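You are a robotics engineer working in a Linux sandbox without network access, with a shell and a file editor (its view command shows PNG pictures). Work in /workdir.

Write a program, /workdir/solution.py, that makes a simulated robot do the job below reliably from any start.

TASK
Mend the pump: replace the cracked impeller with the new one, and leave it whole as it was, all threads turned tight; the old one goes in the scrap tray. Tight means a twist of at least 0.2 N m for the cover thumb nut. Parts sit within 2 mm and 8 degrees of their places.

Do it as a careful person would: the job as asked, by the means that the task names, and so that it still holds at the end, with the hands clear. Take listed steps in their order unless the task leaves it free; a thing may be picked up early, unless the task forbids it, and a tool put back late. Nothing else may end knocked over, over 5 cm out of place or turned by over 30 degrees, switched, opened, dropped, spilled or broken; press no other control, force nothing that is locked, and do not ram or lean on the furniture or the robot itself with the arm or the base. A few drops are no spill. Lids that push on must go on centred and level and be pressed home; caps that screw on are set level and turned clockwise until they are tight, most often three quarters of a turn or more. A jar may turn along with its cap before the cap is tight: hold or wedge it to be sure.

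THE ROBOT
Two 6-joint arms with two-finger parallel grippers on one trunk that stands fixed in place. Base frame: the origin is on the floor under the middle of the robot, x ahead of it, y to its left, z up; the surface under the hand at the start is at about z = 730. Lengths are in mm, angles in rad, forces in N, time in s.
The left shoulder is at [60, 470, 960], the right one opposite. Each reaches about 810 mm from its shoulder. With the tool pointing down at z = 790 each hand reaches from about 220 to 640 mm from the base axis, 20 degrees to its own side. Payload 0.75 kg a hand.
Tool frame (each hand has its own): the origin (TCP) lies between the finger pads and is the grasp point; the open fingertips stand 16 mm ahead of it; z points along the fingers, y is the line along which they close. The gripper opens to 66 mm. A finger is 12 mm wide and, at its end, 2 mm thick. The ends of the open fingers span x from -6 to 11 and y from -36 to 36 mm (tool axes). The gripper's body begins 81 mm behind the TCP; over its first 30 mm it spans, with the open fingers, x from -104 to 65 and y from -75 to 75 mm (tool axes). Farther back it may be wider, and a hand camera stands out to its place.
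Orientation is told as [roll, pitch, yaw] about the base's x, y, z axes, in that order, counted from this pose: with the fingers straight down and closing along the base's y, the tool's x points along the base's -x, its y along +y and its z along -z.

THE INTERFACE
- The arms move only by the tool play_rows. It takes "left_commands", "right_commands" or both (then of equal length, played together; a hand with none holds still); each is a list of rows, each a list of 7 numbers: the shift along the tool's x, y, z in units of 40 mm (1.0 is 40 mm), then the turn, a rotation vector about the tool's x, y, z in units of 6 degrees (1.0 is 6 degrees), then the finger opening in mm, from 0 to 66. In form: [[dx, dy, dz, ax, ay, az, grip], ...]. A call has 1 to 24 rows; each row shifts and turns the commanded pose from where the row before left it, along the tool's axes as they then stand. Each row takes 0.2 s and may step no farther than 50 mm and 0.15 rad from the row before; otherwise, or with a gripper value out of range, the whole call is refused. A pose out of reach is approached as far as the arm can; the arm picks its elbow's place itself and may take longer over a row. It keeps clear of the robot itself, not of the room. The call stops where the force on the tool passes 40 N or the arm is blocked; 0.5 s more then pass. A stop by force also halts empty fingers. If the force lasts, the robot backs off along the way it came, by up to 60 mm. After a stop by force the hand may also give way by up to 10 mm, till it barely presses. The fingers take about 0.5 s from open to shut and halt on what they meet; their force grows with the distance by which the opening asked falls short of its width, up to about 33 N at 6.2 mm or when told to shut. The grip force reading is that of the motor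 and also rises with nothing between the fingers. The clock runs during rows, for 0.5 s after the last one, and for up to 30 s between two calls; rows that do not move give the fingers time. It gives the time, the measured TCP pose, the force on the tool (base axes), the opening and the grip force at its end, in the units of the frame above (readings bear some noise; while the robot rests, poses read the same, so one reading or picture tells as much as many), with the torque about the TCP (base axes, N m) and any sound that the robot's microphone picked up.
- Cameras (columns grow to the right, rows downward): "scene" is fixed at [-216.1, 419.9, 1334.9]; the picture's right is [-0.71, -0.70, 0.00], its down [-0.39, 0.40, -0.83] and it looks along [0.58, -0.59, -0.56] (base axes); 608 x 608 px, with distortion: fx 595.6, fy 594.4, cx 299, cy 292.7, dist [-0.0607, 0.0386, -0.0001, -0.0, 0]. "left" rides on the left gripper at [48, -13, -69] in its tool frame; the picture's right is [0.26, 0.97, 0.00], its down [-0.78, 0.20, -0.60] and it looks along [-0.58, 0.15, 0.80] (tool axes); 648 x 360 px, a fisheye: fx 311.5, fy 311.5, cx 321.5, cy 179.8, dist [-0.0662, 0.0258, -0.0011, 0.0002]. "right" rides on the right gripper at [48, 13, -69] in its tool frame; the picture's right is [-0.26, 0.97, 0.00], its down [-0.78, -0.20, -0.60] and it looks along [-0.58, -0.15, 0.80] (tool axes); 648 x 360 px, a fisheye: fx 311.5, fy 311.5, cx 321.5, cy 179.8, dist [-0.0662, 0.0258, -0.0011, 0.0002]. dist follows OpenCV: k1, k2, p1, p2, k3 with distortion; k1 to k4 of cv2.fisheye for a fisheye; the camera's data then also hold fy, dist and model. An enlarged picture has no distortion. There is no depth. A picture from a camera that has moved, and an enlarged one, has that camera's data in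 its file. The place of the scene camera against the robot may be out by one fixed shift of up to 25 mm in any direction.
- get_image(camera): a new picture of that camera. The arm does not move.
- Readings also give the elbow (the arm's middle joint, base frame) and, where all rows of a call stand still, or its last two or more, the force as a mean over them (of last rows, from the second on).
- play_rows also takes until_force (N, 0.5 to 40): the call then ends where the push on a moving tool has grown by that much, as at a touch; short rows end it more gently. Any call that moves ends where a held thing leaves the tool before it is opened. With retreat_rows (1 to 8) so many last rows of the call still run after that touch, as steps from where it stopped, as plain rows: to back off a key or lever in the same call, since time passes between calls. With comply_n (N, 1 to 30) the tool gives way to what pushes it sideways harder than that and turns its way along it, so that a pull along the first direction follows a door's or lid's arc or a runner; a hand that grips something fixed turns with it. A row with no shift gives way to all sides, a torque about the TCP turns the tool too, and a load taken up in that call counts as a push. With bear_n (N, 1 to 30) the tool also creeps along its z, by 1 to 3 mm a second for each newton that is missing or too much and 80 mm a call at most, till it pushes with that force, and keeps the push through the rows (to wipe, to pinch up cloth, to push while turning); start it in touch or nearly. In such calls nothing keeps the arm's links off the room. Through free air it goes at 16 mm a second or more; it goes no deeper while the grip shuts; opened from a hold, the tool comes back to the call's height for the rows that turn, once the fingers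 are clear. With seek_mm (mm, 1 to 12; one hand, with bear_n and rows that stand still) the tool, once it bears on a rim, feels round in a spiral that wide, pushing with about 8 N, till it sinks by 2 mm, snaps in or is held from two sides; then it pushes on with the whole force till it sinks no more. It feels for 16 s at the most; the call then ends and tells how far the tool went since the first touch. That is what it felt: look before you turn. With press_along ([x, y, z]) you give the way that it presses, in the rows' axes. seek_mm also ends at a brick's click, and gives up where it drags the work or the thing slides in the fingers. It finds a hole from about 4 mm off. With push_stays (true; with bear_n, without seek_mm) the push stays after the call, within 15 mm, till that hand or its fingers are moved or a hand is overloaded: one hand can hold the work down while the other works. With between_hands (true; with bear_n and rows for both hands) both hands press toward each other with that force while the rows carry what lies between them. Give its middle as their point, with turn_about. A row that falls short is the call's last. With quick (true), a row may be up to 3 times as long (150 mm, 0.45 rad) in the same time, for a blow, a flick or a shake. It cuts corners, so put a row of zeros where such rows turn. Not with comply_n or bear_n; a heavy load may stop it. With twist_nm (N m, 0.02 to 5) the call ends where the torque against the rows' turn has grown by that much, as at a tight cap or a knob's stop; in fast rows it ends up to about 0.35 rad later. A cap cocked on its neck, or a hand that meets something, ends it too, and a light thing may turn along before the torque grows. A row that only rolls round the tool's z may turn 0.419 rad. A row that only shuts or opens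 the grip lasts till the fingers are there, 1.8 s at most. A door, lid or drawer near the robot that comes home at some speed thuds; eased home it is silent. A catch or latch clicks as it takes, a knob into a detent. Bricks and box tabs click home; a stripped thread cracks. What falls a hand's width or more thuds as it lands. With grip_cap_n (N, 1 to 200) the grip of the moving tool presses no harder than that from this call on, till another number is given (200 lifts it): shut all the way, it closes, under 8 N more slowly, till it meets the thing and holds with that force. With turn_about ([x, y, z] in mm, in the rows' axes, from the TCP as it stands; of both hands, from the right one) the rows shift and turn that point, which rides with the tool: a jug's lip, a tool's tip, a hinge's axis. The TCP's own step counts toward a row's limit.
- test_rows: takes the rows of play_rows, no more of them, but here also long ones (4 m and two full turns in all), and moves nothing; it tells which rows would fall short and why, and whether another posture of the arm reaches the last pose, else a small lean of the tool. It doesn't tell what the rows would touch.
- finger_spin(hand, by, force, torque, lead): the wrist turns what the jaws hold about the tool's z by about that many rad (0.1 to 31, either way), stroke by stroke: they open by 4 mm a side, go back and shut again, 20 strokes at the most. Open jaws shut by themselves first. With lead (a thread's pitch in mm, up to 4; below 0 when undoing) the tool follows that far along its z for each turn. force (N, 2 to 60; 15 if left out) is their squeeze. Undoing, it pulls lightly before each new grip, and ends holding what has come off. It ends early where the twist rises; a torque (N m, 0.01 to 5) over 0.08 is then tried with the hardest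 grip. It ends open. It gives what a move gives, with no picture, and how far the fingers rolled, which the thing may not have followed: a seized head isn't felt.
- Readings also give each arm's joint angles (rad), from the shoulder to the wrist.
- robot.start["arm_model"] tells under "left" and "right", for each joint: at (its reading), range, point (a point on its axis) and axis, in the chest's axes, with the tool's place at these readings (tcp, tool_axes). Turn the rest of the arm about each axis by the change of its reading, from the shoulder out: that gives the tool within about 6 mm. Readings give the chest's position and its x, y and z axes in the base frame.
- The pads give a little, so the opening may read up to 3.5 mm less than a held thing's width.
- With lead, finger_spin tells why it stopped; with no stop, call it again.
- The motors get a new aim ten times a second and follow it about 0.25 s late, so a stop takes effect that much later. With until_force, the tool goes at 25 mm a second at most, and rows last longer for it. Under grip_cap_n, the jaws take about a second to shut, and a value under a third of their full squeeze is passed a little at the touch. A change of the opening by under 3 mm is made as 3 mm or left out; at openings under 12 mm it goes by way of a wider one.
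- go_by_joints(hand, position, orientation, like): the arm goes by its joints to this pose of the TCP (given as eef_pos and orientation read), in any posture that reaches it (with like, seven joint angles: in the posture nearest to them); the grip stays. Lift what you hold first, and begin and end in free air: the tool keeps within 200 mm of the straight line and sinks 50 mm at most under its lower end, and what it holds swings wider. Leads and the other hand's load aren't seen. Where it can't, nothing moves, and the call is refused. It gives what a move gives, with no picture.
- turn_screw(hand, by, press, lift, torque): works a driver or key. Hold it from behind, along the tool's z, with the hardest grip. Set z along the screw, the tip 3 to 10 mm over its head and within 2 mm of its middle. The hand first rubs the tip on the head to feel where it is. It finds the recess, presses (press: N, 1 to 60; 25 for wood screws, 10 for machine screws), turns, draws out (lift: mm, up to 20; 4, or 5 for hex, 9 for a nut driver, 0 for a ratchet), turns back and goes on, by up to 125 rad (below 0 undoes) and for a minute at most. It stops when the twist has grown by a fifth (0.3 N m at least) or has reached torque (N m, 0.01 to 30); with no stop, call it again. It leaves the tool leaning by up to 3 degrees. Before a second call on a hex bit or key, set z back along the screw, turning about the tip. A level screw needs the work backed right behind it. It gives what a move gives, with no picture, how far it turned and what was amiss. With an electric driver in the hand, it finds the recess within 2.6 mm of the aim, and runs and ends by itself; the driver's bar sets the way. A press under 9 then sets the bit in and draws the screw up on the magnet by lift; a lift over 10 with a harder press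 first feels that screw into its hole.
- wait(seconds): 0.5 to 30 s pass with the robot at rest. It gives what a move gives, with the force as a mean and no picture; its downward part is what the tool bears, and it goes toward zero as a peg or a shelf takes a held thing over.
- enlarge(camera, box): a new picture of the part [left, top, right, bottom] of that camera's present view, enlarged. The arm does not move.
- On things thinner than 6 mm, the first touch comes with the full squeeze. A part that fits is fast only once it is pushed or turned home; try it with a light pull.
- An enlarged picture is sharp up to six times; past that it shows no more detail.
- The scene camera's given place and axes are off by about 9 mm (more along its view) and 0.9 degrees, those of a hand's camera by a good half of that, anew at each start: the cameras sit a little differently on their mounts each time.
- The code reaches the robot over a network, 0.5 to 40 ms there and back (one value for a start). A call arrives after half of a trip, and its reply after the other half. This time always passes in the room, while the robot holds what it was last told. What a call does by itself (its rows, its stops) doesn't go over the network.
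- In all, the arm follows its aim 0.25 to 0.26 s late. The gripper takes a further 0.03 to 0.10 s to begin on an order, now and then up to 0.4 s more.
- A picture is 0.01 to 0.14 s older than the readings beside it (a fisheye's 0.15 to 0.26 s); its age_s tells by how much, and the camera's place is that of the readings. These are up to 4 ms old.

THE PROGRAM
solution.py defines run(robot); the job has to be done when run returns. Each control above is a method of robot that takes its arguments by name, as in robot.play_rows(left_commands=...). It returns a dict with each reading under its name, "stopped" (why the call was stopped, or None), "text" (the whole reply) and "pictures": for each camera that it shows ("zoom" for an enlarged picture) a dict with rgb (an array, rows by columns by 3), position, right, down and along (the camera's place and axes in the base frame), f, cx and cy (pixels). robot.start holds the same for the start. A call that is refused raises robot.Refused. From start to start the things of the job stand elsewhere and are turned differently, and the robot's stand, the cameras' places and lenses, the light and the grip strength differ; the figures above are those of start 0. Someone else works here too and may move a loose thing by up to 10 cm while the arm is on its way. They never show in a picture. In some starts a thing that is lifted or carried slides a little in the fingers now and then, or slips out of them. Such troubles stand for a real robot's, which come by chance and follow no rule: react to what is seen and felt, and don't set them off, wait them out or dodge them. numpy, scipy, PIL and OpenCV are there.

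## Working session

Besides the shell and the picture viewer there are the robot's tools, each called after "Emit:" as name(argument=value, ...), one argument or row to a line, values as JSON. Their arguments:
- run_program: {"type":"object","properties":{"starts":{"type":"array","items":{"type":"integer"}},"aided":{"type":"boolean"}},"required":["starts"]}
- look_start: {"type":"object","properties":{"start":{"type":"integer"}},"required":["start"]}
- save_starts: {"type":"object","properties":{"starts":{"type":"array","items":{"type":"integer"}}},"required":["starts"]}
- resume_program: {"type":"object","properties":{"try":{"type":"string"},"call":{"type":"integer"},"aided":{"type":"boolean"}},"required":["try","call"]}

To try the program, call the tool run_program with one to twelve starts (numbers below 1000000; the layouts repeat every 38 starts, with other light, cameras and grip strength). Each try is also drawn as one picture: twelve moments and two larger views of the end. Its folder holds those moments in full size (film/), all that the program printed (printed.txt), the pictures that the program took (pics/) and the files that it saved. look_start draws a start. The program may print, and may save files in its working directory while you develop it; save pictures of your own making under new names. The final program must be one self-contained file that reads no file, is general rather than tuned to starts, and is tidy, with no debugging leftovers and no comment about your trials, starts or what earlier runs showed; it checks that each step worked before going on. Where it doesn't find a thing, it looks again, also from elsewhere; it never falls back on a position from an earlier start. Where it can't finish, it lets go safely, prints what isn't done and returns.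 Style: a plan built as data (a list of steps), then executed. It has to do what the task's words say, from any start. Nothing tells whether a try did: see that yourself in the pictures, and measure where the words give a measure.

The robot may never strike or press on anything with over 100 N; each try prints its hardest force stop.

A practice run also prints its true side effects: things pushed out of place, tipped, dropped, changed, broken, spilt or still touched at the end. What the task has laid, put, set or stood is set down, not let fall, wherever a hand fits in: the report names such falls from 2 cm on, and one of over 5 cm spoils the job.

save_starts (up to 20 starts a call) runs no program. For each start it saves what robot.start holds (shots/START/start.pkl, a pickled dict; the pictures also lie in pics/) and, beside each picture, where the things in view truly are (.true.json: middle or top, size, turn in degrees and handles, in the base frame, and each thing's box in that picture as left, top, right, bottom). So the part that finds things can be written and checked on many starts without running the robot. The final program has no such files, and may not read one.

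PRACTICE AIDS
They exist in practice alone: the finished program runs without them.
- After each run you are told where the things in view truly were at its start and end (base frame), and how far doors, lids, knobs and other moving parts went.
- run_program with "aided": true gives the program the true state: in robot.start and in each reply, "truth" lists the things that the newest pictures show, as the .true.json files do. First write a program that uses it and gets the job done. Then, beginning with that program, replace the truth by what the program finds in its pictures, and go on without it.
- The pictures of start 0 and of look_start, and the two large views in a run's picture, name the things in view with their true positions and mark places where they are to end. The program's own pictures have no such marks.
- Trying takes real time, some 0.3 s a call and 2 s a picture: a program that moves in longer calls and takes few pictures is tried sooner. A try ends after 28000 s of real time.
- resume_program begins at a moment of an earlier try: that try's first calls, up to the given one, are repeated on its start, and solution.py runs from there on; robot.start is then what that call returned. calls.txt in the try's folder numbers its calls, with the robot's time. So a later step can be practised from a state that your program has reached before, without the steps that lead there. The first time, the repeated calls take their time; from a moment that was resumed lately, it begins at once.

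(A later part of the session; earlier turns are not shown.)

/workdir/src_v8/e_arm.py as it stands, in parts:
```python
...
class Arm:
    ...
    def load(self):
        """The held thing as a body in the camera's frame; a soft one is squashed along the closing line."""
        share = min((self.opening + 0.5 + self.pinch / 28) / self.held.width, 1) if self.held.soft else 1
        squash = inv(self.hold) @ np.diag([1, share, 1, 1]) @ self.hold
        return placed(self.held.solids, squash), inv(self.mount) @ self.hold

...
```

```bash
cd /workdir; grep -v ' spot ' runs/038_start30/dev.txt | sed -n '105,260p' | cut -c1-230; cat runs/038_start30/printed.txt
```

```text
[255 430s]   lower [ 0.8   1.84 13.67  0.45 -0.28  0.11]  F=[-4.9, -9.0, 5.3] M=[-0.33, 0.1, -0.07] open=17.1 ff=5.8 lag=[  1.  13.   7.   6. -17.  -3.]
[256 432s]   lower [ 0.72  1.95 12.7   0.58 -0.16  0.14]  F=[-2.3, -4.0, 8.5] M=[0.04, 0.0, -0.01] open=17.1 ff=3.1 lag=[  2.  15.  23.   2. -18.  -1.]
[259 435s] r hold new impeller 0.69/223 waist [5.6 0.1 9. ] change [ 0.1 -2.4  0.5] (349.5,47.8,811.4 y-0.3 t2.0)  open 17.1
[259 435s] r pump OK 0.93/454 arm [-0.1  0.   0.3 -0.1  0.   0.1]  
[266 444s]    settled 6 [-0.58 -0.28  0.56] [0.13 0.06 0.01]
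[267 446s]   sink [-0.94 -0.11 24.98 -0.32  0.35 -0.06]  F=[-0.6, -1.4, 1.8] M=[-0.2, 0.04, 0.01] open=17.1 ff=2.6 lag=[ 2. 11.  3.  1. -3. -4.]
[268 447s]   lower [-0.86 -1.42 14.28 -0.5   0.23  0.17]  F=[2.8, 3.6, 2.0] M=[-0.13, 0.09, -0.03] open=17.1 ff=2.9 lag=[  2.   3.  16.  -0. -13.  -0.]
[269 449s]   lower [-0.68 -1.58  5.55 -0.47  0.01  0.3 ]  F=[0.4, 2.4, 2.0] M=[-0.23, 0.08, -0.01] open=17.1 ff=2.5 lag=[  1.   6.  13.   3. -13.   0.]
[270 450s]   lower [-0.9  -0.94  0.47 -0.29  0.16 -0.1 ]  F=[-4.0, -9.6, 5.5] M=[-0.13, 0.02, -0.01] open=17.1 ff=2.4 lag=[  1.  10.  18.   7. -20.   0.]
[274 454s] r pump OK 0.82/773 arm [ 0.1 -0.2 -0.3  0.  -0.   0.1]  
[274 454s] r seated new impeller [-0.28  0.22  0.32  0.19 -0.    0.63] OK 0.63/200 arm [-0.  0.  0.  0.  0.  0.] (349.9,47.3,782.3 y0.6 t0.2) 
[274 454s] DONE fit the new impeller cpu 16.13
[274 454s] choose cover 8.68 ('left', '(350.2,47.1,810.0 y-0.0 t0.0)', 'leans', array([0.12, 0.12]))
[280 467s] l pump no 0.00/0 arm [0. 0. 0. 0. 0. 0.]  
[280 467s] l resight cover OK 0.80/239 arm [ 0.1 -0.   0.5 -0.   0.   0. ] (241.1,-46.1,730.2 y-179.8 t0.0) 
[283 469s] l pump no 0.00/0 arm [0. 0. 0. 0. 0. 0.]  
[283 469s] l resight cover OK 0.89/234 arm [-0.   0.  -0.1 -0.  -0.   0. ] (241.2,-46.0,730.1 y-179.9 t0.0) 
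[290 478s]    settled 6 [-1.93  3.45 -3.9 ] [0.54 0.24 0.05]
[291 479s] grip cover F=[-2.3, 3.5, 0.2] M=[-0.19, -0.07, 0.05] open=29.0 ff=33.1 lag=[-0. -5. -1.  4.  1. -3.]
[295 485s] l hold cover 0.61/233 waist [ 2.1 -0.2 16.3] change [ 0.2 -0.9 -0. ] (238.4,-37.4,837.8 y-179.9 t3.5)  open 29.0
[295 485s] l pump no 0.00/0 arm [0. 0. 0. 0. 0. 0.]  
[295 485s] choose cover 3.19 ('left', '(350.2,47.1,810.0 y-0.0 t0.0)', 'leans', array([0.1, 0.1]))
[295 485s] choose cover 6.19 ('left', '(240.2,-42.9,730.0 y180.0 t0.0)', 'leans', array([0.1, 0.1]))
[298 489s] l hold cover 0.67/211 waist [ 1.8 -0.4 18.2] change [0.5 0.6 0.8] (243.3,-43.3,757.0 y178.9 t1.0)  open 29.0
[298 489s] l pump no 0.00/0 arm [0. 0. 0. 0. 0. 0.]  
[300 493s] down cover 3.43 F=[-2.0, 3.4, 6.8] M=[-0.06, 0.07, -0.07] open=29.0 ff=33.0 lag=[-2. 15.  8.  2. -8.  0.]
[304 496s] l pump no 0.00/0 arm [0. 0. 0. 0. 0. 0.]  
[304 496s] l resight cover OK 0.85/260 arm [ 0.  -0.1  0.5 -0.   0.   0. ] (240.7,-46.7,730.1 y-179.6 t0.0) 
[304 496s] choose cover 8.76 ('left', '(350.2,47.1,810.0 y-0.0 t0.0)', 'leans', array([0.12, 0.12]))
[307 499s] l pump no 0.00/0 arm [0. 0. 0. 0. 0. 0.]  
[307 499s] l resight cover OK 0.80/238 arm [-0.  -0.   0.1 -0.  -0.   0. ] (240.9,-46.7,730.1 y-179.5 t0.1) 
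[310 501s] l pump no 0.00/0 arm [0. 0. 0. 0. 0. 0.]  
[310 501s] l resight cover OK 0.90/238 arm [-0.  0.  0. -0. -0.  0.] (241.0,-46.6,730.1 y-179.7 t0.1) 
[312 504s]    settled 1 [0.78 0.36 1.07] [0.5  0.18 0.34]
[313 506s] grip cover F=[-2.4, 6.8, -0.4] M=[-0.2, -0.08, 0.02] open=28.7 ff=32.6 lag=[ 0. -5. -5.  8.  2. -2.]
[317 511s] l hold cover 0.73/220 waist [ 5.  -0.   9.3] change [  1.6 -10.7  -0.4] (235.8,-38.2,841.8 y-179.3 t11.8)  open 28.7
[317 511s] l pump no 0.00/0 arm [0. 0. 0. 0. 0. 0.]  
[317 511s] choose cover 7.48 ('left', '(350.2,47.1,810.0 y-0.0 t0.0)', 'leans', array([0.07, 0.07]))
[322 520s] l hold cover 0.85/194 waist [ 3.4  0.1 11.2] change [-1.2 10.1  0.3] (333.9,101.8,849.3 y-0.2 t10.4)  open 28.7
[322 520s] l pump OK 0.91/225 arm [ 0.1 -0.2 -0.3  0.1  0.   0.1]  
[326 524s] l hold cover 0.94/191 waist [ 3.7 -0.1 11.8] change [-0.2 -0.9 -0.3] (348.5,47.1,837.9 y0.6 t0.5)  open 28.7
[326 524s] l pump OK 0.85/77 arm [ 0.1 -0.2  0.2  0.1  0.1 -0.2]  
[328 526s]    settled 1 [ 0.25 -0.4  -0.18] [-0.2  -0.16  0.16]
[329 528s]   sink [-0.48  0.59 10.86  0.22  0.33  0.12]  F=[-1.8, 1.1, -0.3] M=[0.07, 0.04, 0.13] open=28.7 ff=33.0 lag=[ -4.  14.  -5.  -4.   4. -12.]
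[330 530s]   lower [-0.31 -0.99  6.16 -0.08  0.12 -0.02]  F=[0.1, -0.4, 1.1] M=[0.26, 0.19, 0.1] open=28.7 ff=33.0 lag=[ -1.  13.  -0.  -6.  -5. -13.]
[331 531s]   lower [-0.19 -0.82  1.06 -0.05  0.01 -0.02]  F=[-0.1, -0.7, 0.2] M=[0.27, 0.19, 0.12] open=28.7 ff=33.1 lag=[ -2.  13.  -2.  -4.  -3. -15.]
[332 533s]   lower [-0.21 -0.93 -0.44 -0.12  0.05 -0.02]  F=[-0.2, -0.5, 5.8] M=[0.34, 0.08, 0.14] open=28.7 ff=33.0 lag=[ -4.  16.  -1.  -5.  -6. -15.]
[336 537s] l pump OK 0.85/315 arm [ 0.1  0.3 -0.2  0.1  0.  -0.1]  
[336 537s] l seated cover [-0.15 -0.39  0.1   0.05 -0.22 -0.46] OK 0.90/207 arm [-0.  0.  0.  0.  0.  0.] (350.0,46.7,810.1 y-0.5 t0.2) 
[336 537s] DONE fit the cover cpu 19.28
[336 537s] choose left thumb nut 23.88 ('right', '(350.2,101.1,815.0 y-60.0 t0.0)', 'leans', array([0.36, 0.36]))
[341 546s] r pump OK 0.84/113 arm [ 0.2 -0.6  0.6  0.2  0.  -0. ]  
[341 546s] r resight left thumb nut OK 0.74/127 arm [ 0.  -0.  -0.1  0.  -0.   0. ] (408.3,-101.1,730.0 y-60.0 t0.0) 
[344 548s] r pump OK 0.77/84 arm [-0.  -0.3  0.3  0.1  0.   0. ]  
[344 548s] r resight left thumb nut OK 0.79/127 arm [ 0.  0. -0.  0. -0.  0.] (408.3,-101.0,730.0 y-60.0 t0.0) 
[348 554s]    settled 3 [-0.37  0.21  0.62] [ 0.18 -0.5   0.16]
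[349 555s] grip left thumb nut F=[-2.1, -1.5, 1.0] M=[-0.07, 0.05, 0.03] open=13.6 ff=32.7 lag=[  3.   1.  -1. -21.  -6.  15.]
[349 555s] TROUBLE screw the left thumb nut on tight the left thumb nut isn't between the fingers
[357 567s] r pump OK 0.88/155 arm [-0.1 -0.4 -0.   0.2  0.  -0. ]  
[360 572s] r pump OK 0.82/145 arm [ 0.2 -0.4  0.1  0.1  0.1 -0.1]  
[360 572s] choose left thumb nut inf None
[360 572s] choose left thumb nut 76.48 ('right', '(256.7,-58.8,732.2 y150.0 t14.9)', 'leans', array([0.66, 0.65]))
[364 580s] r pump OK 0.67/165 arm [ 0.2  0.1 -0.2  0.1  0.  -0. ]  
[364 580s] r resight left thumb nut OK 0.88/130 arm [-0.   0.  -0.1  0.   0.   0. ] (397.9,-104.0,742.9 y-28.1 t90.0) 
[367 583s] r pump OK 0.58/142 arm [ 0.  -0.  -0.1  0.   0.  -0. ]  
[367 583s] r resight left thumb nut OK 0.92/132 arm [ 0. -0. -0.  0.  0. -0.] (397.3,-103.9,742.9 y-28.1 t90.0) 
[370 587s]    settled 2 [0.55 0.24 0.53] [ 0.1  -0.23 -0.23]
[371 588s] grip left thumb nut F=[-1.7, -1.2, -0.1] M=[0.03, -0.04, -0.04] open=24.8 ff=33.3 lag=[ 1. -6.  3. -7. -2.  2.]
[375 593s] r hold left thumb nut 0.96/127 waist [ 3.8 -0.1  9.1] change [-0.   0.1 -0.5] (393.5,-106.9,854.9 y-28.5 t90.2)  open 24.8
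[375 593s] r pump OK 0.73/227 arm [ 0.1  0.1 -0.3  0.1 -0.  -0. ]  
[375 593s] choose left thumb nut 54.86 ('right', '(256.7,-58.8,732.2 y150.0 t14.9)', 'leans', array([0.67, 0.65]))
[381 603s] r hold left thumb nut 0.88/130 waist [ 3.8 -0.1  9.6] change [ 0.  -0.4  0. ] (256.8,-58.3,759.1 y149.8 t15.6)  open 24.8
[381 603s] r pump OK 0.96/138 arm [ 0.3 -0.1  0.3  0.1  0.  -0.1]  
[383 606s] down left thumb nut -0.12 F=[-5.7, -6.7, 8.2] M=[-0.03, 0.13, 0.1] open=24.8 ff=33.1 lag=[ -3.  22.  -4.  -0. -10.  -5.]
[387 611s] r pump OK 0.92/100 arm [ 0.1 -0.   0.1  0.   0.  -0. ]  
[387 611s] r resight left thumb nut OK 1.00/127 arm [-0.1  0.1  0.1 -0.   0.  -0. ] (253.3,-56.1,730.1 y150.3 t0.0) 
[387 611s] choose left thumb nut 18.25 ('left', '(350.2,101.1,815.0 y-150.0 t0.0)', 'leans', array([0.12, 0.12]))
[393 623s] l pump no 0.00/0 arm [0. 0. 0. 0. 0. 0.]  
[393 623s] l resight left thumb nut OK 0.89/120 arm [-0.1  0.1 -0.4 -0.  -0.   0. ] (253.5,-54.3,730.0 y150.2 t0.0) 
[396 625s] l pump no 0.00/0 arm [0. 0. 0. 0. 0. 0.]  
[396 625s] l resight left thumb nut OK 0.89/126 arm [-0.   0.  -0.3 -0.  -0.   0. ] (253.3,-54.6,729.9 y150.4 t0.0) 
[399 629s]    settled 2 [-0.51 -0.09  0.02] [-0.21  0.21 -0.06]
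[400 631s] grip left thumb nut F=[-1.5, 1.6, 0.1] M=[-0.07, -0.03, 0.01] open=24.8 ff=32.8 lag=[-0. -2. -2.  4.  1. -5.]
[404 636s] l hold left thumb nut 0.94/128 waist [-0.2  0.1 11.8] change [ 0.2 -0.7 -0.2] (252.2,-50.0,840.6 y150.3 t1.6)  open 24.8
[404 636s] l pump no 0.00/0 arm [0. 0. 0. 0. 0. 0.]  
[404 636s] choose left thumb nut 8.8 ('left', '(350.2,101.1,815.0 y-150.0 t0.0)', 'leans', array([0.1, 0.1]))
[409 642s] l hold left thumb nut 0.93/122 waist [-0.3  0.1 11.9] change [ 0.2 -0.3 -0.4] (348.9,100.2,842.6 y-149.3 t0.7)  open 24.8
[409 642s] l pump OK 0.85/455 arm [ 0.5  0.  -0.1 -0.3  0.2 -0.1]  
[416 651s]    settled 6 [-0.47 -0.25  0.42] [-0.17  0.   -0.07]
[417 653s]   sink [-0.19 -0.4   5.61 -0.5  -0.19  0.02]  F=[-4.9, 5.4, 0.3] M=[-0.2, -0.36, 0.04] open=24.8 ff=32.9 lag=[ -1.  19. -13.  -5.   9.   5.]
[421 657s] l pump OK 0.89/551 arm [-0.5 -0.2 -0.1 -0.   0.3 -0. ]  
[421 657s] l seated left thumb nut [-0.06 -0.13 -0.05 -0.21  0.03 -0.14] OK 0.97/129 arm [-0. -0.  0. -0. -0. -0.] (350.2,101.3,821.0 y-150.1 t0.2) 
[425 664s] l pump OK 0.85/289 arm [ 0.   0.3 -0.1  0.2  0.5  0.1]  
[428 667s] l pump OK 0.87/294 arm [ 0.  -0.3 -0.2  0.   0.2  0.1]  
[430 670s]    settled 1 [0.16 0.73 1.15] [-0.31 -0.15  0.09]
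[431 672s] grip left thumb nut F=[0.1, 1.0, -0.2] M=[-0.03, -0.09, -0.01] open=24.5 ff=33.4 lag=[  3.   4. -13.  -4.   9.  -1.]
[432 675s] screw 5.11 0.03  F=[1.0, 0.9, 0.1] M=[0.13, 0.1, 0.03] open=24.5 ff=32.5 lag=[  2.   2. -12.   0.   7. -19.]
[434 679s]    settled 0 [0.89 0.59 0.42] [-0.57 -0.26 -0.25]
[435 681s] grip left thumb nut F=[2.5, -1.8, -0.4] M=[0.17, 0.11, 0.06] open=24.1 ff=33.1 lag=[  2.   3. -11.   2.   9.  -7.]
[436 684s] screw 4.22 0.05  F=[3.6, -0.9, -0.1] M=[0.2, 0.02, 0.05] open=24.1 ff=32.8 lag=[  2.   3. -12.   2.  10. -19.]
[438 689s]    settled 0 [ 0.68  0.97 -0.91] [-0.73 -0.15 -0.41]
[439 690s] grip left thumb nut F=[-1.4, 3.4, 0.1] M=[-0.26, -0.17, 0.03] open=24.8 ff=32.6 lag=[  2.   3. -13.   2.  10.  -9.]
[440 694s] screw 3.33 0.04  F=[2.9, 0.3, -1.3] M=[0.1, -0.07, 0.04] open=24.8 ff=32.8 lag=[  2.   3. -12.   3.  10. -16.]
[444 701s]    settled 2 [0.6  0.08 0.03] [-0.53 -0.36  0.09]
[445 702s] grip left thumb nut F=[-3.8, 5.4, -0.6] M=[-0.27, -0.15, 0.02] open=24.8 ff=32.7 lag=[  1.   2. -11.  -2.   8.   1.]
[446 706s] screw 2.44 0.02  F=[-0.9, 1.4, -0.2] M=[-0.11, -0.22, 0.02] open=24.5 ff=32.9 lag=[  0.   2. -13.  -3.  12. -11.]
[448 710s]    settled 0 [ 0.51  0.19 -0.61] [-0.51 -0.41 -0.03]
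[449 711s] grip left thumb nut F=[2.4, -2.6, 1.1] M=[0.19, 0.14, 0.0] open=24.1 ff=32.8 lag=[  0.   2. -10.  -1.   8.  -4.]
[450 715s] screw 1.54 0.01  F=[-0.8, 1.1, -0.2] M=[-0.03, -0.27, 0.01] open=24.1 ff=32.8 lag=[ -1.   2. -12.   1.  12. -18.]
[452 719s]    settled 0 [-0.84  0.71 -1.67] [-0.41 -0.2  -0.31]
[453 721s] grip left thumb nut F=[-1.7, 3.1, 0.5] M=[-0.28, -0.26, 0.01] open=24.8 ff=32.5 lag=[ -1.   3. -13.  -2.  10.  -0.]
[454 724s] screw 0.65 0.03  F=[0.4, -2.0, -0.9] M=[0.28, 0.08, 0.03] open=24.8 ff=32.8 lag=[ -1.   2. -12.  -2.   8. -16.]
[458 731s]    settled 2 [-0.66 -0.    0.37] [-0.34 -0.05 -0.42]
[459 733s] grip left thumb nut F=[-4.6, 5.0, -0.6] M=[-0.31, 0.02, 0.0] open=24.8 ff=32.6 lag=[ -1.   3. -11.  -4.   8.   3.]
[460 734s] screw 0.56 0.04  F=[0.6, -1.9, 0.5] M=[0.16, -0.08, 0.04] open=24.8 ff=32.8 lag=[ -1.   3. -12.  -3.  10. -11.]
[461 735s] screw 0.5 0.0  F=[0.6, -1.9, 0.3] M=[0.09, -0.09, 0.0] open=24.8 ff=33.2 lag=[ -1.   3. -13.  -3.  11. -14.]
[462 736s] screw 0.45 0.07  F=[-2.2, 1.7, 0.0] M=[-0.32, -0.26, 0.07] open=24.8 ff=32.9 lag=[ -2.   2. -10.  -2.   9. -12.]
[463 736s] screw 0.39 0.07  F=[-2.0, 1.0, -0.6] M=[-0.13, -0.1, 0.07] open=24.8 ff=33.1 lag=[ -1.   3. -12.  -3.  11. -14.]
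[464 737s] screw 0.33 0.06  F=[-1.6, -0.2, 0.2] M=[-0.04, -0.13, 0.06] open=24.8 ff=32.9 lag=[ -1.   3. -12.  -2.  11.  -9.]
[465 738s] screw 0.28 0.02  F=[-0.5, -2.3, 0.2] M=[0.07, -0.07, 0.02] open=24.8 ff=33.3 lag=[ -1.   3. -12.  -3.  12.  -8.]
[466 739s] screw 0.22 0.08  F=[-2.0, 0.0, -1.2] M=[-0.22, -0.12, 0.08] open=24.8 ff=33.2 lag=[ -2.   3. -13.  -2.  13. -12.]
[467 740s] screw 0.17 0.07  F=[-2.3, 0.2, -0.5] M=[-0.05, -0.14, 0.07] open=24.8 ff=32.6 lag=[ -2.   3. -12.  -3.  12. -12.]
[468 741s] screw 0.11 0.05  F=[-1.4, 1.4, 0.7] M=[-0.16, -0.35, 0.05] open=24.8 ff=32.4 lag=[ -2.   2. -12.  -3.  11.  -5.]
[469 742s] screw 0.06 0.02  F=[-0.5, -2.5, 0.4] M=[-0.04, -0.2, 0.02] open=24.8 ff=33.1 lag=[ -2.   2. -11.  -3.  10. -16.]
[470 742s] screw -0.0 0.02  F=[3.0, -2.7, 0.0] M=[0.13, -0.07, 0.02] open=24.8 ff=33.1 lag=[ -2.   2. -12.  -3.  12. -13.]
[471 743s] screw -0.06 0.06  F=[0.4, -2.0, 0.2] M=[-0.09, -0.13, 0.06] open=24.8 ff=33.3 lag=[ -2.   1. -10.  -2.   9. -21.]
[472 744s] screw -0.11 0.16  F=[3.5, -4.4, -0.3] M=[0.15, 0.12, 0.16] open=24.5 ff=33.0 lag=[ -2.   2. -12.  -3.  11. -24.]
[473 745s] screw -0.17 0.43  F=[-0.5, 0.2, 0.6] M=[0.03, 0.08, 0.43] open=24.1 ff=33.2 lag=[ -0.   2. -12.  -5.  11. -42.]
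[474 746s] screw -0.19 0.48  F=[-0.6, 0.6, -0.5] M=[0.05, 0.04, 0.48] open=24.5 ff=32.8 lag=[ -0.   2. -11.  -3.  11. -40.]
[478 750s] l pump OK 0.80/407 arm [ 0.   0.   0.4  0.   0.2 -0. ]  
[478 750s] l seated left thumb nut [ 0.04 -0.18 -0.34 -0.07 -0.05  0.03] OK 0.72/127 arm [ 0.  0. -0.  0.  0.  0.] (350.1,101.2,814.7 y-150.0 t0.1) 
[478 750s] DONE screw the left thumb nut on tight cpu 27.18
[478 750s] choose right thumb nut 9.4 ('right', '(350.2,-6.9,815.0 y-90.0 t0.0)', 'leans', array([0.12, 0.12]))
[484 762s] r pump OK 0.72/247 arm [ 1.3  0.1 -0.1  0.1  0.1 -0.1]  
[484 762s] r resight right thumb nut no 0.03/126 arm [-0. -0.  0.  0. -0. -0.] (299.9,-87.0,730.0 y-120.1 t0.0) 
[484 762s] TROUBLE screw the right thumb nut on tight the right thumb nut is not where it was
[490 773s] r pump OK 0.88/359 arm [-0.  -0.2 -0.6 -0.  -0.   0.1]  
[493 780s] r pump OK 0.89/373 arm [ 0.2  0.3  0.2  0.2 -0.2  0. ]  
[493 780s] choose right thumb nut 12.97 ('right', '(350.2,-6.9,815.0 y-120.0 t0.0)', 'leans', array([0.24, 0.24]))
[497 788s] r pump OK 0.77/327 arm [ 0.7 -0.2  0.2  0.1 -0.1  0. ]  
[497 788s] r resight right thumb nut OK 0.81/126 arm [-0.  0. -0.  0.  0.  0.] (380.2,-50.1,730.0 y-119.4 t0.0) 
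[500 791s] r pump OK 0.62/243 arm [ 0.3 -0.1 -0.  -0.1 -0.   0. ]  
[500 791s] r resight right thumb nut OK 0.79/132 arm [ 0.  0. -0.  0. -0. -0.] (380.0,-50.4,730.0 y-118.9 t0.0) 
[505 797s]    settled 4 [0.76 0.34 0.46] [ 0.32 -0.18 -0.04]
[506 799s] grip right thumb nut F=[0.4, 2.1, 0.2] M=[-0.15, 0.14, 0.05] open=24.5 ff=32.7 lag=[ 0. -5.  4. -4. -5.  6.]
[508 803s] STOP stopped in row 8 (right hand): the held thing left the tool; the commanded pose is now the measured one
[508 803s] TROUBLE screw the right thumb nut on tight stopped in row 8 (right hand): the held thing left the tool; the commanded pose is now the measured one
[514 812s] r pump OK 0.88/299 arm [-0.2 -0.2 -0.2  0.1 -0.1  0. ]  
[517 817s] r pump OK 0.79/317 arm [ 0.4  0.2 -0.3 -0.   0.1  0. ]  
[517 817s] choose right thumb nut inf None
[517 817s] choose right thumb nut 318.55 ('right', '(308.0,-107.4,746.1 y126.0 t104.9)', 'leans', array([0.66, 0.65]))
[521 827s] r pump OK 0.62/210 arm [ 0.3 -0.1 -0.4  0.2 -0.   0. ]  
[521 827s] r resight right thumb nut OK 0.72/145 arm [-0.   0.  -0.1 -0.   0.   0. ] (328.0,-78.5,744.0 y-119.9 t180.0) 
[524 830s] r pump OK 0.65/211 arm [-0.1  0.3 -0.2  0.  -0.  -0.1]  
[524 830s] r resight right thumb nut OK 0.72/142 arm [-0.  0. -0. -0.  0.  0.] (328.0,-78.4,744.0 y-120.1 t180.0) 
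[529 837s]    settled 4 [ 0.67 -0.22  0.1 ] [-0.04 -0.31 -0.06]
Trying to screw the left thumb nut on tight: the left thumb nut isn't between the fingers.
Trying to screw the right thumb nut on tight: the right thumb nut is not where it was.
Trying to screw the right thumb nut on tight: stopped in row 8 (right hand): the held thing left the tool; the commanded pose is now the measured one.
Trying to screw the right thumb nut on tight: stopped in row 8 (right hand): the held thing left the tool; the commanded pose is now the measured one.
Trying to screw the right thumb nut on tight: the right thumb nut lies where no hand can take it.
Trying to screw the right thumb nut on tight: the right thumb nut lies where no hand can take it.
Trying to screw the right thumb nut on tight: the right thumb nut is not where it was.
Trying to screw the right thumb nut on tight: the right thumb nut lies where no hand can take it.
Trying to screw the right thumb nut on tight: the right thumb nut lies where no hand can take it.
Not done: screw the right thumb nut on tight; move the hands clear.
```

```bash
cd /workdir; grep -v ' spot ' runs/038_start30/dev.txt | sed -n '260,330p' | cut -c1-230; sed -n '505,512p;529,540p' runs/038_start30/calls.txt | cut -c1-250; ls runs/038_start30/ | grep -v fit | head -30
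```

```text
[529 837s]    settled 4 [ 0.67 -0.22  0.1 ] [-0.04 -0.31 -0.06]
[530 838s] grip right thumb nut F=[-2.0, -1.3, 0.5] M=[0.07, -0.03, 0.0] open=24.5 ff=33.6 lag=[-1. -4. -1. -8. -2. -2.]
[534 842s] r hold right thumb nut 0.67/114 waist [ 3.7 -0.1 10. ] change [ 0.1  0.5 -0.8] (325.6,-75.8,859.2 y-119.0 t179.4)  open 24.5
[534 842s] r pump OK 0.83/269 arm [-0.5  0.2 -0.2  0.  -0.1 -0.1]  
[534 842s] choose right thumb nut 299.39 ('right', '(308.0,-107.4,746.1 y126.0 t104.9)', 'leans', array([0.67, 0.64]))
[538 851s] r hold right thumb nut 0.68/110 waist [ 3.5 -0.3 10.6] change [ 0.   0.  -0.6] (306.0,-108.8,769.2 y126.5 t104.8)  open 24.5
[538 851s] r pump OK 0.74/191 arm [-0.2  0.1  0.8  0.3  0.1  0.1]  
[540 855s] down right thumb nut -1.35 F=[-1.1, -1.9, 4.1] M=[-0.12, 0.16, 0.11] open=24.5 ff=33.3 lag=[ -1.  14.   7.  -5. -10.  -2.]
[544 859s] r pump OK 0.74/173 arm [ 0.  -0.1 -0.2 -0.   0.  -0. ]  
[544 859s] r resight right thumb nut OK 0.76/129 arm [ 0.1 -0.  -0.1  0.  -0.   0. ] (316.2,-100.6,742.9 y147.5 t90.0) 
[544 859s] choose right thumb nut 77.75 ('right', '(256.5,-60.1,733.2 y120.0 t22.3)', 'leans', array([0.55, 0.63]))
[549 867s] r pump OK 0.78/168 arm [ 0.4 -0.6  0.1  0.3  0.2 -0.3]  
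[549 867s] r resight right thumb nut OK 0.78/102 arm [-0.  0.  0. -0.  0. -0.] (315.3,-100.7,742.9 y145.2 t90.0) 
[552 869s] r pump OK 0.82/111 arm [ 0.3 -0.1  0.1  0.1  0.1 -0.1]  
[552 869s] r resight right thumb nut OK 0.68/123 arm [-0.  0. -0.  0. -0. -0.] (315.2,-100.4,742.9 y144.9 t90.0) 
[555 876s]    settled 2 [ 0.03 -0.45 -0.66] [0.55 0.05 0.11]
[556 877s] grip right thumb nut F=[-0.9, -1.1, -0.1] M=[-0.04, -0.04, 0.03] open=24.5 ff=32.7 lag=[-1. -5.  5. -1. -5. -4.]
[558 881s] STOP stopped in row 8 (right hand): the held thing left the tool; the commanded pose is now the measured one
[558 881s] TROUBLE screw the right thumb nut on tight stopped in row 8 (right hand): the held thing left the tool; the commanded pose is now the measured one
[564 891s] r pump OK 0.84/290 arm [ 0.4 -0.1 -0.3  0.   0.1  0.1]  
[567 898s] r pump OK 0.87/283 arm [-0.1 -0.4 -0.3  0.2 -0.   0.1]  
[570 907s] r pump OK 0.85/178 arm [ 0.1  0.2 -0.2  0.   0.  -0.1]  
[574 920s] l pump OK 0.89/380 arm [ 0.2 -0.8 -0.5  0.1  0.3 -0. ]  
[574 920s] choose right thumb nut inf None
[574 920s] choose right thumb nut inf None
[574 920s] TROUBLE screw the right thumb nut on tight the right thumb nut lies where no hand can take it
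[579 929s] l pump OK 0.81/359 arm [ 0.3 -0.2  0.   0.1  0.3 -0.1]  
[582 937s] l pump OK 0.94/487 arm [ 0.2  0.2 -0.6 -0.1  0.3 -0. ]  
[585 945s] l pump OK 0.85/420 arm [-0.4 -0.  -0.2 -0.2  0.3 -0. ]  
[588 952s] l pump OK 0.86/355 arm [ 0.8  0.2 -0.   0.1  0.3 -0. ]  
[591 960s] l pump OK 0.90/444 arm [-0.2  0.3 -0.3  0.1  0.1  0. ]  
[594 970s] l pump OK 0.89/259 arm [ 0.5  0.1 -0.1 -0.   0.2 -0. ]  
[598 983s] r pump OK 0.88/165 arm [ 0.3  0.2 -0.1 -0.1  0.1  0. ]  
[602 992s] l pump OK 0.87/250 arm [ 0.5  0.4  0.  -0.1  0.3 -0.1]  
[606 1001s] r pump OK 0.83/149 arm [ 0.4 -0.3  0.4  0.1  0.2  0.1]  
[606 1001s] choose right thumb nut inf None
[606 1001s] choose right thumb nut inf None
[606 1001s] TROUBLE screw the right thumb nut on tight the right thumb nut lies where no hand can take it
[611 1011s] r pump OK 0.82/228 arm [ 0.3 -0.  -0.1  0.  -0.   0. ]  
[615 1020s] l pump OK 0.85/304 arm [ 0.3 -0.6  0.1  0.2  0.2  0.1]  
[615 1020s] choose right thumb nut 14.59 ('right', '(350.2,-6.9,815.0 y-90.0 t0.0)', 'leans', array([0.17, 0.24]))
[619 1029s] r pump OK 0.87/307 arm [ 0.1  0.3 -0.2  0.1 -0.  -0. ]  
[619 1029s] r resight right thumb nut no 0.21/120 arm [-0.   0.1  0.   0.   0.   0. ] (347.3,-10.6,829.4 y177.2 t21.9) 
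[619 1029s] TROUBLE screw the right thumb nut on tight the right thumb nut is not where it was
[624 1040s] r pump OK 0.91/432 arm [-0.2  0.1 -0.3  0.1 -0.   0.1]  
[627 1049s] r pump OK 0.90/412 arm [-0.2  0.1  0.1  0.1  0.   0.1]  
[630 1060s] r pump OK 0.82/445 arm [-0.3 -0.2 -0.5  0.3  0.  -0.1]  
[634 1072s] l pump OK 0.84/169 arm [ 0.3 -0.1  0.5  0.1  0.2 -0.1]  
[638 1082s] r pump OK 0.94/181 arm [ 0.  -0.2 -0.2  0.1  0.   0. ]  
[642 1092s] l pump OK 0.88/323 arm [ 1.3  0.1 -0.1 -0.   0.3 -0. ]  
[642 1092s] choose right thumb nut inf None
[642 1092s] choose right thumb nut inf None
[642 1092s] TROUBLE screw the right thumb nut on tight the right thumb nut lies where no hand can take it
[647 1103s] l pump OK 0.88/254 arm [ 0.2 -0.3 -0.2  0.1  0.1  0. ]  
[650 1112s] l pump OK 0.83/90 arm [ 0.1  0.1  0.2 -0.1  0.   0. ]  
[653 1119s] l pump OK 0.83/212 arm [ 0.6  0.1  0.2 -0.1  0.3  0.2]  
[656 1125s] l pump OK 0.84/313 arm [-0.6 -0.3 -0.2 -0.   0.2 -0.1]  
[659 1134s] l pump OK 0.92/390 arm [ 0.1 -0.2 -0.3 -0.   0.3  0. ]  
[662 1142s] l pump OK 0.87/249 arm [ 0.4  0.4 -0.1 -0.2  0.2 -0.1]  
[666 1152s] r pump OK 0.77/237 arm [ 0.6 -0.   0.3  0.   0.2 -0. ]  
[670 1158s] r pump OK 0.77/163 arm [ 0.3 -0.2  0.1  0.   0.   0.1]  
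[673 1164s] r pump OK 0.83/70 arm [ 0.1 -0.1  0.2  0.1  0.1  0.1]  
[677 1172s] l pump OK 0.83/271 arm [ 0.4 -0.  -0.4 -0.1  0.1  0. ]  
[681 1182s] r pump OK 0.95/178 arm [-0.1 -0.1 -0.2  0.  -0.1  0.1]  
[685 1191s] l pump OK 0.86/261 arm [ 0.7 -0.3  0.   0.1  0.2 -0.1]  
[685 1191s] choose right thumb nut inf None
[685 1191s] choose right thumb nut inf None
[685 1191s] TROUBLE screw the right thumb nut on tight the right thumb nut lies where no hand can take it
505 797.2 s play_rows
506 798.9 s play_rows
507 800.5 s play_rows
508 803.2 s play_rows
509 805.3 s wait
510 807.3 s wait
511 808.4 s play_rows
512 810.6 s play_rows
529 836.6 s play_rows
530 837.8 s play_rows
531 839.3 s play_rows
532 841.5 s play_rows
533 842.5 s wait
534 842.5 s get_image
535 848.2 s play_rows
536 850.1 s play_rows
537 851.1 s wait
538 851.2 s get_image
539 853.1 s play_rows
540 854.7 s play_rows
calls.txt
dev.txt
film
film.png
log.pkl
pics
printed.txt
solution.py
state113.pkl
state168.pkl
state199.pkl
state227.pkl
state274.pkl
state336.pkl
state478.pkl
```

```bash
cd /workdir; python - <<'E'
import pickle
f=open('runs/038_start30/log.pkl','rb')
while True:
    try: e=pickle.load(f)
    except EOFError: break
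    if e['n'] in (349,506,507,508,509,530,531,532,533,534):
        print(e['n'],e['name'],{k:(v if not isinstance(v,list) else [[round(x,2) for x in r] for r in v]) for k,v in e['kw'].items()})
        print('   ',e['r']['text'][:700].replace('\n',' | '))
E
```

```text
349 play_rows {'right_commands': [[-0.15, 0.03, -0.12, 0.03, -0.17, -0.04, 42.0], [0.0, 0.0, 0.0, 0.0, 0.0, 0.0, 0.0]], 'grip_cap_n': 200.0}
    time_s: 555.3 | left_eef_pos: [273.8, 383.6, 1050.4] | left_orientation: [-0.016, 0.0, 0.029] | left_ft_force: [3.4, -1.9, 0.1] | left_moment: [0.05, -0.08, 0.01] | left_opening: 45.8 | left_finger_force: 0.1 | left_joint angles: [0.372, -0.428, 0.0, 2.023, 0.014, 1.541, 0.4] | left_elbow: [-6.0, 496.0, 1258.0] | right_eef_pos: [402.1, -97.9, 747.6] | right_orientation: [-0.037, -0.363, 1.127] | right_ft_force: [-2.1, -1.5, 1.0] | right_moment: [-0.07, 0.05, 0.03] | right_opening: 13.6 | right_finger_force: 32.7 | right_joint angles: [0.796, 0.677, 0.0, 1.728, 0.213, 0.389, -0.508] | right_elbow: [223.9, -301.9, 1156.0] | right joints allow a turn about the tool's z of: [3.491, -2.443] | chest position: [-0.0, -0.0, 960.0] | che
506 play_rows {'right_commands': [[-0.03, -0.11, -0.2, 0.12, -0.06, 0.02, 42.0], [0.0, 0.0, 0.0, 0.0, 0.0, 0.0, 0.0]], 'grip_cap_n': 200.0}
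    time_s: 798.9 | left_eef_pos: [273.6, 385.0, 1052.4] | left_orientation: [-0.016, 0.0, 0.044] | left_ft_force: [2.7, -0.6, 0.9] | left_moment: [-0.03, -0.01, -0.03] | left_opening: 42.3 | left_finger_force: 0.1 | left_joint angles: [0.365, -0.429, 0.0, 2.018, 0.016, 1.548, 0.408] | left_elbow: [-6.0, 494.9, 1258.0] | right_eef_pos: [377.2, -48.7, 745.2] | right_orientation: [-0.049, -0.215, 1.665] | right_ft_force: [0.4, 2.1, 0.2] | right_moment: [-0.15, 0.14, 0.05] | right_opening: 24.5 | right_finger_force: 32.7 | right_joint angles: [0.881, 0.796, 0.0, 1.45, 0.176, 0.717, -0.901] | right_elbow: [223.0, -271.9, 1127.9] | right joints allow a turn about the tool's z of: [3.84, -2.094] | chest position: [-0.0, -0.0, 960.0] | che
507 play_rows {'right_commands': [[-0.09, -0.05, -0.21, 0.09, -0.1, 0.0, 0.0], [-0.02, -0.01, -0.1, 0.0, 0.0, 0.0, 0.0], [-0.02, -0.01, -0.1, 0.0, 0.0, 0.0, 0.0], [-0.02, -0.01, -0.1, 0.0, 0.0, 0.0, 0.0], [0.0, 0.0, 0.0, 0.0, 0.0, 0.0, 0.0]]}
    time_s: 800.5 | left_eef_pos: [273.5, 385.1, 1052.4] | left_orientation: [-0.016, 0.0, 0.044] | left_ft_force: [2.2, -0.8, -0.5] | left_moment: [-0.01, -0.03, -0.01] | left_opening: 42.3 | left_finger_force: 0.2 | left_joint angles: [0.365, -0.429, 0.0, 2.018, 0.016, 1.548, 0.408] | left_elbow: [-6.0, 494.9, 1258.0] | right_eef_pos: [376.4, -49.7, 753.6] | right_orientation: [-0.047, -0.213, 1.658] | right_ft_force: [6.6, 7.0, -6.7] | right_moment: [0.15, -0.14, -0.01] | right_opening: 24.5 | right_finger_force: 33.0 | right_joint angles: [0.881, 0.775, 0.0, 1.457, 0.173, 0.731, -0.89] | right_elbow: [220.0, -275.0, 1133.0] | right joints allow a turn about the tool's z of: [3.84, -2.094] | chest position: [-0.0, -0.0, 960.0] | 
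508 play_rows {'right_commands': [[-0.02, -0.03, 0.04, 0.04, -0.04, 0.05, 0.0], [-0.09, -0.02, -0.44, 0.0, -0.0, 0.01, 0.0], [-0.09, -0.02, -0.44, 0.01, 0.0, 0.01, 0.0], [-0.09, -0.02, -0.44, 0.01, 0.01, 0.01, 0.0], [-0.09, -0.03, -0.44, 0.01, 0.01, 0.02, 0.0], [-0.09, -0.03, -0.44, 0.02, 0.01, 0.02, 0.0], [-0.09, -0.03, -0.44, 0.02, 0.02, 0.02, 0.0], [0.0, 0.0, 0.0, 0.0, 0.0, 0.0, 0.0]]}
    time_s: 803.2 | left_eef_pos: [273.5, 385.1, 1052.4] | left_orientation: [-0.016, 0.0, 0.044] | left_ft_force: [1.1, -1.7, 0.5] | left_moment: [0.07, 0.17, -0.03] | left_opening: 42.3 | left_finger_force: 0.0 | left_joint angles: [0.365, -0.431, 0.0, 2.019, 0.016, 1.548, 0.408] | left_elbow: [-6.0, 495.0, 1256.9] | right_eef_pos: [376.8, -50.4, 859.2] | right_orientation: [-0.051, -0.208, 1.646] | right_ft_force: [1.0, 0.6, -0.3] | right_moment: [0.04, 0.02, -0.01] | right_opening: 0.0 | right_finger_force: 26.3 | right_joint angles: [0.883, 0.585, 0.0, 1.41, 0.129, 0.967, -0.822] | right_elbow: [196.0, -304.1, 1177.1] | right joints allow a turn about the tool's z of: [3.84, -2.094] | chest position: [-0.0, -0.0, 960.0] | chest
509 wait {'seconds': 1.5}
    time_s: 805.3 | left_eef_pos: [273.5, 385.2, 1052.3] | left_orientation: [-0.016, 0.0, 0.044] | left_ft_force: [1.0, -0.4, 0.2] | left_mean force: [0.81, -0.86, 1.6] | left_moment: [0.05, 0.18, -0.01] | left_opening: 42.3 | left_finger_force: 0.0 | left_joint angles: [0.365, -0.431, 0.0, 2.019, 0.016, 1.548, 0.408] | left_elbow: [-6.0, 495.0, 1256.9] | right_eef_pos: [376.7, -50.4, 859.1] | right_orientation: [-0.051, -0.208, 1.646] | right_ft_force: [0.9, 0.4, -0.2] | right_mean force: [0.85, 0.53, -0.03] | right_moment: [0.02, 0.0, 0.0] | right_opening: 0.0 | right_finger_force: 26.3 | right_joint angles: [0.883, 0.583, 0.0, 1.41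, 0.129, 0.967, -0.822] | right_elbow: [196.0, -304.1, 1177.1] | chest position: [-0.0, -0.0, 960.0
530 play_rows {'right_commands': [[-0.18, -0.08, -0.09, 0.12, -0.02, -0.1, 42.0], [0.0, 0.0, 0.0, 0.0, 0.0, 0.0, 0.0]], 'grip_cap_n': 200.0}
    time_s: 837.8 | left_eef_pos: [273.6, 385.4, 1052.1] | left_orientation: [-0.017, -0.002, 0.045] | left_ft_force: [0.5, -0.9, -0.8] | left_moment: [0.01, 0.04, -0.03] | left_opening: 42.3 | left_finger_force: 0.0 | left_joint angles: [0.363, -0.431, 0.0, 2.021, 0.016, 1.545, 0.408] | left_elbow: [-7.0, 495.1, 1257.1] | right_eef_pos: [322.0, -80.6, 740.9] | right_orientation: [-0.026, -0.623, 2.171] | right_ft_force: [-2.0, -1.3, 0.5] | right_moment: [0.07, -0.03, 0.0] | right_opening: 24.5 | right_finger_force: 33.6 | right_joint angles: [0.731, 0.752, 0.0, 1.719, 0.934, 0.796, -2.15] | right_elbow: [244.9, -304.0, 1138.0] | right joints allow a turn about the tool's z of: [5.236, -0.873] | chest position: [-0.0, -0.0, 960.0]
531 play_rows {'right_commands': [[-0.13, -0.05, -0.15, 0.09, -0.04, -0.03, 0.0], [-0.06, -0.0, -0.08, 0.0, 0.0, 0.0, 0.0], [-0.06, -0.0, -0.08, 0.0, 0.0, 0.0, 0.0], [-0.06, -0.0, -0.08, 0.0, 0.0, 0.0, 0.0], [0.0, 0.0, 0.0, 0.0, 0.0, 0.0, 0.0]]}
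    time_s: 839.3 | left_eef_pos: [273.6, 385.4, 1052.1] | left_orientation: [-0.017, -0.002, 0.045] | left_ft_force: [0.4, 0.5, 0.5] | left_moment: [0.0, -0.01, 0.0] | left_opening: 42.3 | left_finger_force: 0.0 | left_joint angles: [0.363, -0.431, 0.0, 2.021, 0.016, 1.545, 0.408] | left_elbow: [-7.0, 495.1, 1257.1] | right_eef_pos: [321.8, -79.3, 751.3] | right_orientation: [-0.028, -0.625, 2.177] | right_ft_force: [6.2, 5.6, -5.9] | right_moment: [-0.01, -0.15, -0.13] | right_opening: 24.5 | right_finger_force: 33.1 | right_joint angles: [0.733, 0.728, 0.0, 1.721, 0.92, 0.81, -2.131] | right_elbow: [241.1, -307.1, 1144.2] | right joints allow a turn about the tool's z of: [5.061, -0.873] | chest position: [-0.0, -0.0, 960.0] | ch
532 play_rows {'right_commands': [[-0.06, -0.08, 0.04, 0.03, -0.04, -0.12, 0.0], [-0.25, -0.01, -0.36, 0.01, -0.03, -0.0, 0.0], [-0.25, -0.02, -0.36, 0.01, -0.01, 0.0, 0.0], [-0.25, -0.02, -0.36, 0.01, 0.01, 0.01, 0.0], [-0.25, -0.02, -0.36, 0.01, 0.02, 0.01, 0.0], [-0.25, -0.02, -0.36, 0.02, 0.04, 0.02, 0.0], [-0.25, -0.02, -0.36, 0.02, 0.05, 0.03, 0.0], [0.0, 0.0, 0.0, 0.0, 0.0, 0.0, 0.0]]}
    time_s: 841.5 | left_eef_pos: [273.6, 385.4, 1052.1] | left_orientation: [-0.017, -0.002, 0.045] | left_ft_force: [0.3, 0.0, -0.1] | left_moment: [0.03, -0.02, 0.02] | left_opening: 42.3 | left_finger_force: 0.2 | left_joint angles: [0.363, -0.431, 0.0, 2.021, 0.016, 1.545, 0.408] | left_elbow: [-7.0, 495.1, 1257.1] | right_eef_pos: [321.5, -78.9, 854.6] | right_orientation: [-0.03, -0.62, 2.171] | right_ft_force: [0.4, -0.4, -5.6] | right_moment: [0.07, -0.16, -0.12] | right_opening: 24.5 | right_finger_force: 32.7 | right_joint angles: [0.737, 0.492, 0.0, 1.719, 0.77, 0.962, -1.892] | right_elbow: [203.8, -339.9, 1196.0] | right joints allow a turn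 about the tool's z of: [4.887, -1.047] | chest position: [-0.0, -0.0, 960.0] | 
533 wait {'seconds': 0.5}
    time_s: 842.5 | left_eef_pos: [273.6, 385.4, 1052.1] | left_orientation: [-0.017, -0.002, 0.045] | left_ft_force: [0.8, -0.5, 0.0] | left_mean force: [0.02, -0.21, 0.15] | left_moment: [0.02, 0.03, 0.0] | left_opening: 42.3 | left_finger_force: 0.2 | left_joint angles: [0.363, -0.431, 0.0, 2.021, 0.016, 1.545, 0.408] | left_elbow: [-7.0, 495.1, 1257.1] | right_eef_pos: [321.7, -78.7, 855.1] | right_orientation: [-0.03, -0.62, 2.171] | right_ft_force: [1.0, 0.5, -6.0] | right_mean force: [0.13, 0.12, -5.48] | right_moment: [0.09, -0.17, -0.17] | right_opening: 24.5 | right_finger_force: 32.6 | right_joint angles: [0.737, 0.49, 0.0, 1.717, 0.77, 0.962, -1.89] | right_elbow: [203.8, -339.9, 1196.0] | chest position: [-0.0, -0.0, 96
534 get_image {'camera': 'right'}
    taken
```

```bash
cd /workdir; ls runs/038_start30/film runs/038_start30/pics | head -40; grep ' spot right thumb nut' runs/038_start30/dev.txt | grep OK | awk -F'[][]' '{print $2, $0}' | sed -n '1,400p' | cut -c1-170 | awk '$1>560' | head -30
```

```text
runs/038_start30/film:
00_0s.png
01_42s.png
02_81s.png
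03_146s.png
04_213s.png
05_296s.png
06_409s.png
07_566s.png
08_736s.png
09_915s.png
10_1079s.png
11_1202s.png

runs/038_start30/pics:
096_right.json
096_right.png
099_right.json
099_right.png
104_left.json
104_left.png
110_right.json
110_right.png
113_right.json
113_right.png
127_right.json
127_right.png
132_right.json
132_right.png
139_right.json
139_right.png
144_right.json
144_right.png
147_right.json
147_right.png
191_right.json
191_right.png
195_right.json
195_right.png
201_right.json
574 920s [574 920s] l spot right thumb nut [217.  52. 743.] OK 0.78/64 arm [-0. -0.  0. -0.  0.  0.] (211.6,43.1,742.9 y177.0 t90.0) 
574 920s [574 920s] l spot right thumb nut [359. 100. 828.] OK 0.75/71 arm [-0. -0. -0. -0.  0. -0.] (353.7,100.8,829.1 y167.1 t105.2) 
579 929s [579 929s] l spot right thumb nut [370.  99. 815.] OK 0.88/79 arm [ 0. -0. -0. -0.  0. -0.] (346.9,101.5,817.5 y176.6 t0.3) 
579 929s [579 929s] l spot right thumb nut [370.  99. 829.] OK 0.63/87 arm [ 0. -0. -0. -0.  0.  0.] (347.8,101.5,835.4 y177.1 t179.5) 
585 945s [585 945s] l spot right thumb nut [373. 154. 743.] OK 0.78/73 arm [ 0.  0.  0.  0. -0. -0.] (378.5,161.3,743.3 y-89.4 t94.0) 
588 952s [588 952s] l spot right thumb nut [330.  99. 815.] OK 0.91/69 arm [ 0. -0.  0.  0. -0. -0.] (345.5,99.6,817.7 y176.9 t2.3) 
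606 1001s [606 1001s] r spot right thumb nut [ 192. -181.  743.] OK 0.71/107 arm [-0.  0.  0. -0.  0.  0.] (196.1,-191.3,760.9 y179.6 t94.0) 
606 1001s [606 1001s] r spot right thumb nut [ 190. -251.  743.] OK 0.69/109 arm [ 0.  0. -0. -0.  0.  0.] (196.1,-248.8,760.3 y-179.9 t94.2) 
606 1001s [606 1001s] r spot right thumb nut [ 192. -224.  743.] OK 0.72/98 arm [ 0.  0.  0. -0. -0.  0.] (197.3,-219.4,744.1 y179.8 t94.1) 
615 1020s [615 1020s] l spot right thumb nut [350.  -7. 820.] OK 0.78/79 arm [-0. -0.  0. -0. -0. -0.] (351.5,-6.7,827.8 y178.4 t21.4) 
615 1020s [615 1020s] l spot right thumb nut [350.  -7. 826.] OK 0.79/80 arm [-0. -0.  0. -0. -0. -0.] (348.4,-4.5,829.4 y178.4 t21.9) 
615 1020s [615 1020s] l spot right thumb nut [163.  97. 743.] OK 0.60/102 arm [ 0. -0.  0. -0. -0.  0.] (160.8,85.4,742.9 y0.1 t90.0) 
642 1092s [642 1092s] l spot right thumb nut [188. 182. 743.] OK 0.58/105 arm [-0.  0. -0.  0.  0. -0.] (193.4,184.5,742.9 y-179.1 t90.0) 
642 1092s [642 1092s] l spot right thumb nut [188. 156. 743.] OK 0.70/87 arm [ 0.  0. -0.  0.  0.  0.] (193.7,145.0,742.9 y-178.8 t90.0) 
647 1103s [647 1103s] l spot right thumb nut [390. 292. 743.] OK 0.65/64 arm [ 0.  0.  0. -0. -0.  0.] (385.1,292.8,759.9 y-87.5 t104.6) 
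685 1191s [685 1191s] l spot right thumb nut [350.  -7. 826.] OK 0.74/87 arm [ 0. -0.  0. -0. -0. -0.] (340.0,8.8,832.1 y-179.9 t22.3) 
685 1191s [685 1191s] l spot right thumb nut [184. 112. 743.] OK 0.89/79 arm [-0.  0. -0.  0.  0.  0.] (191.3,111.1,742.9 y179.8 t90.0) 
```

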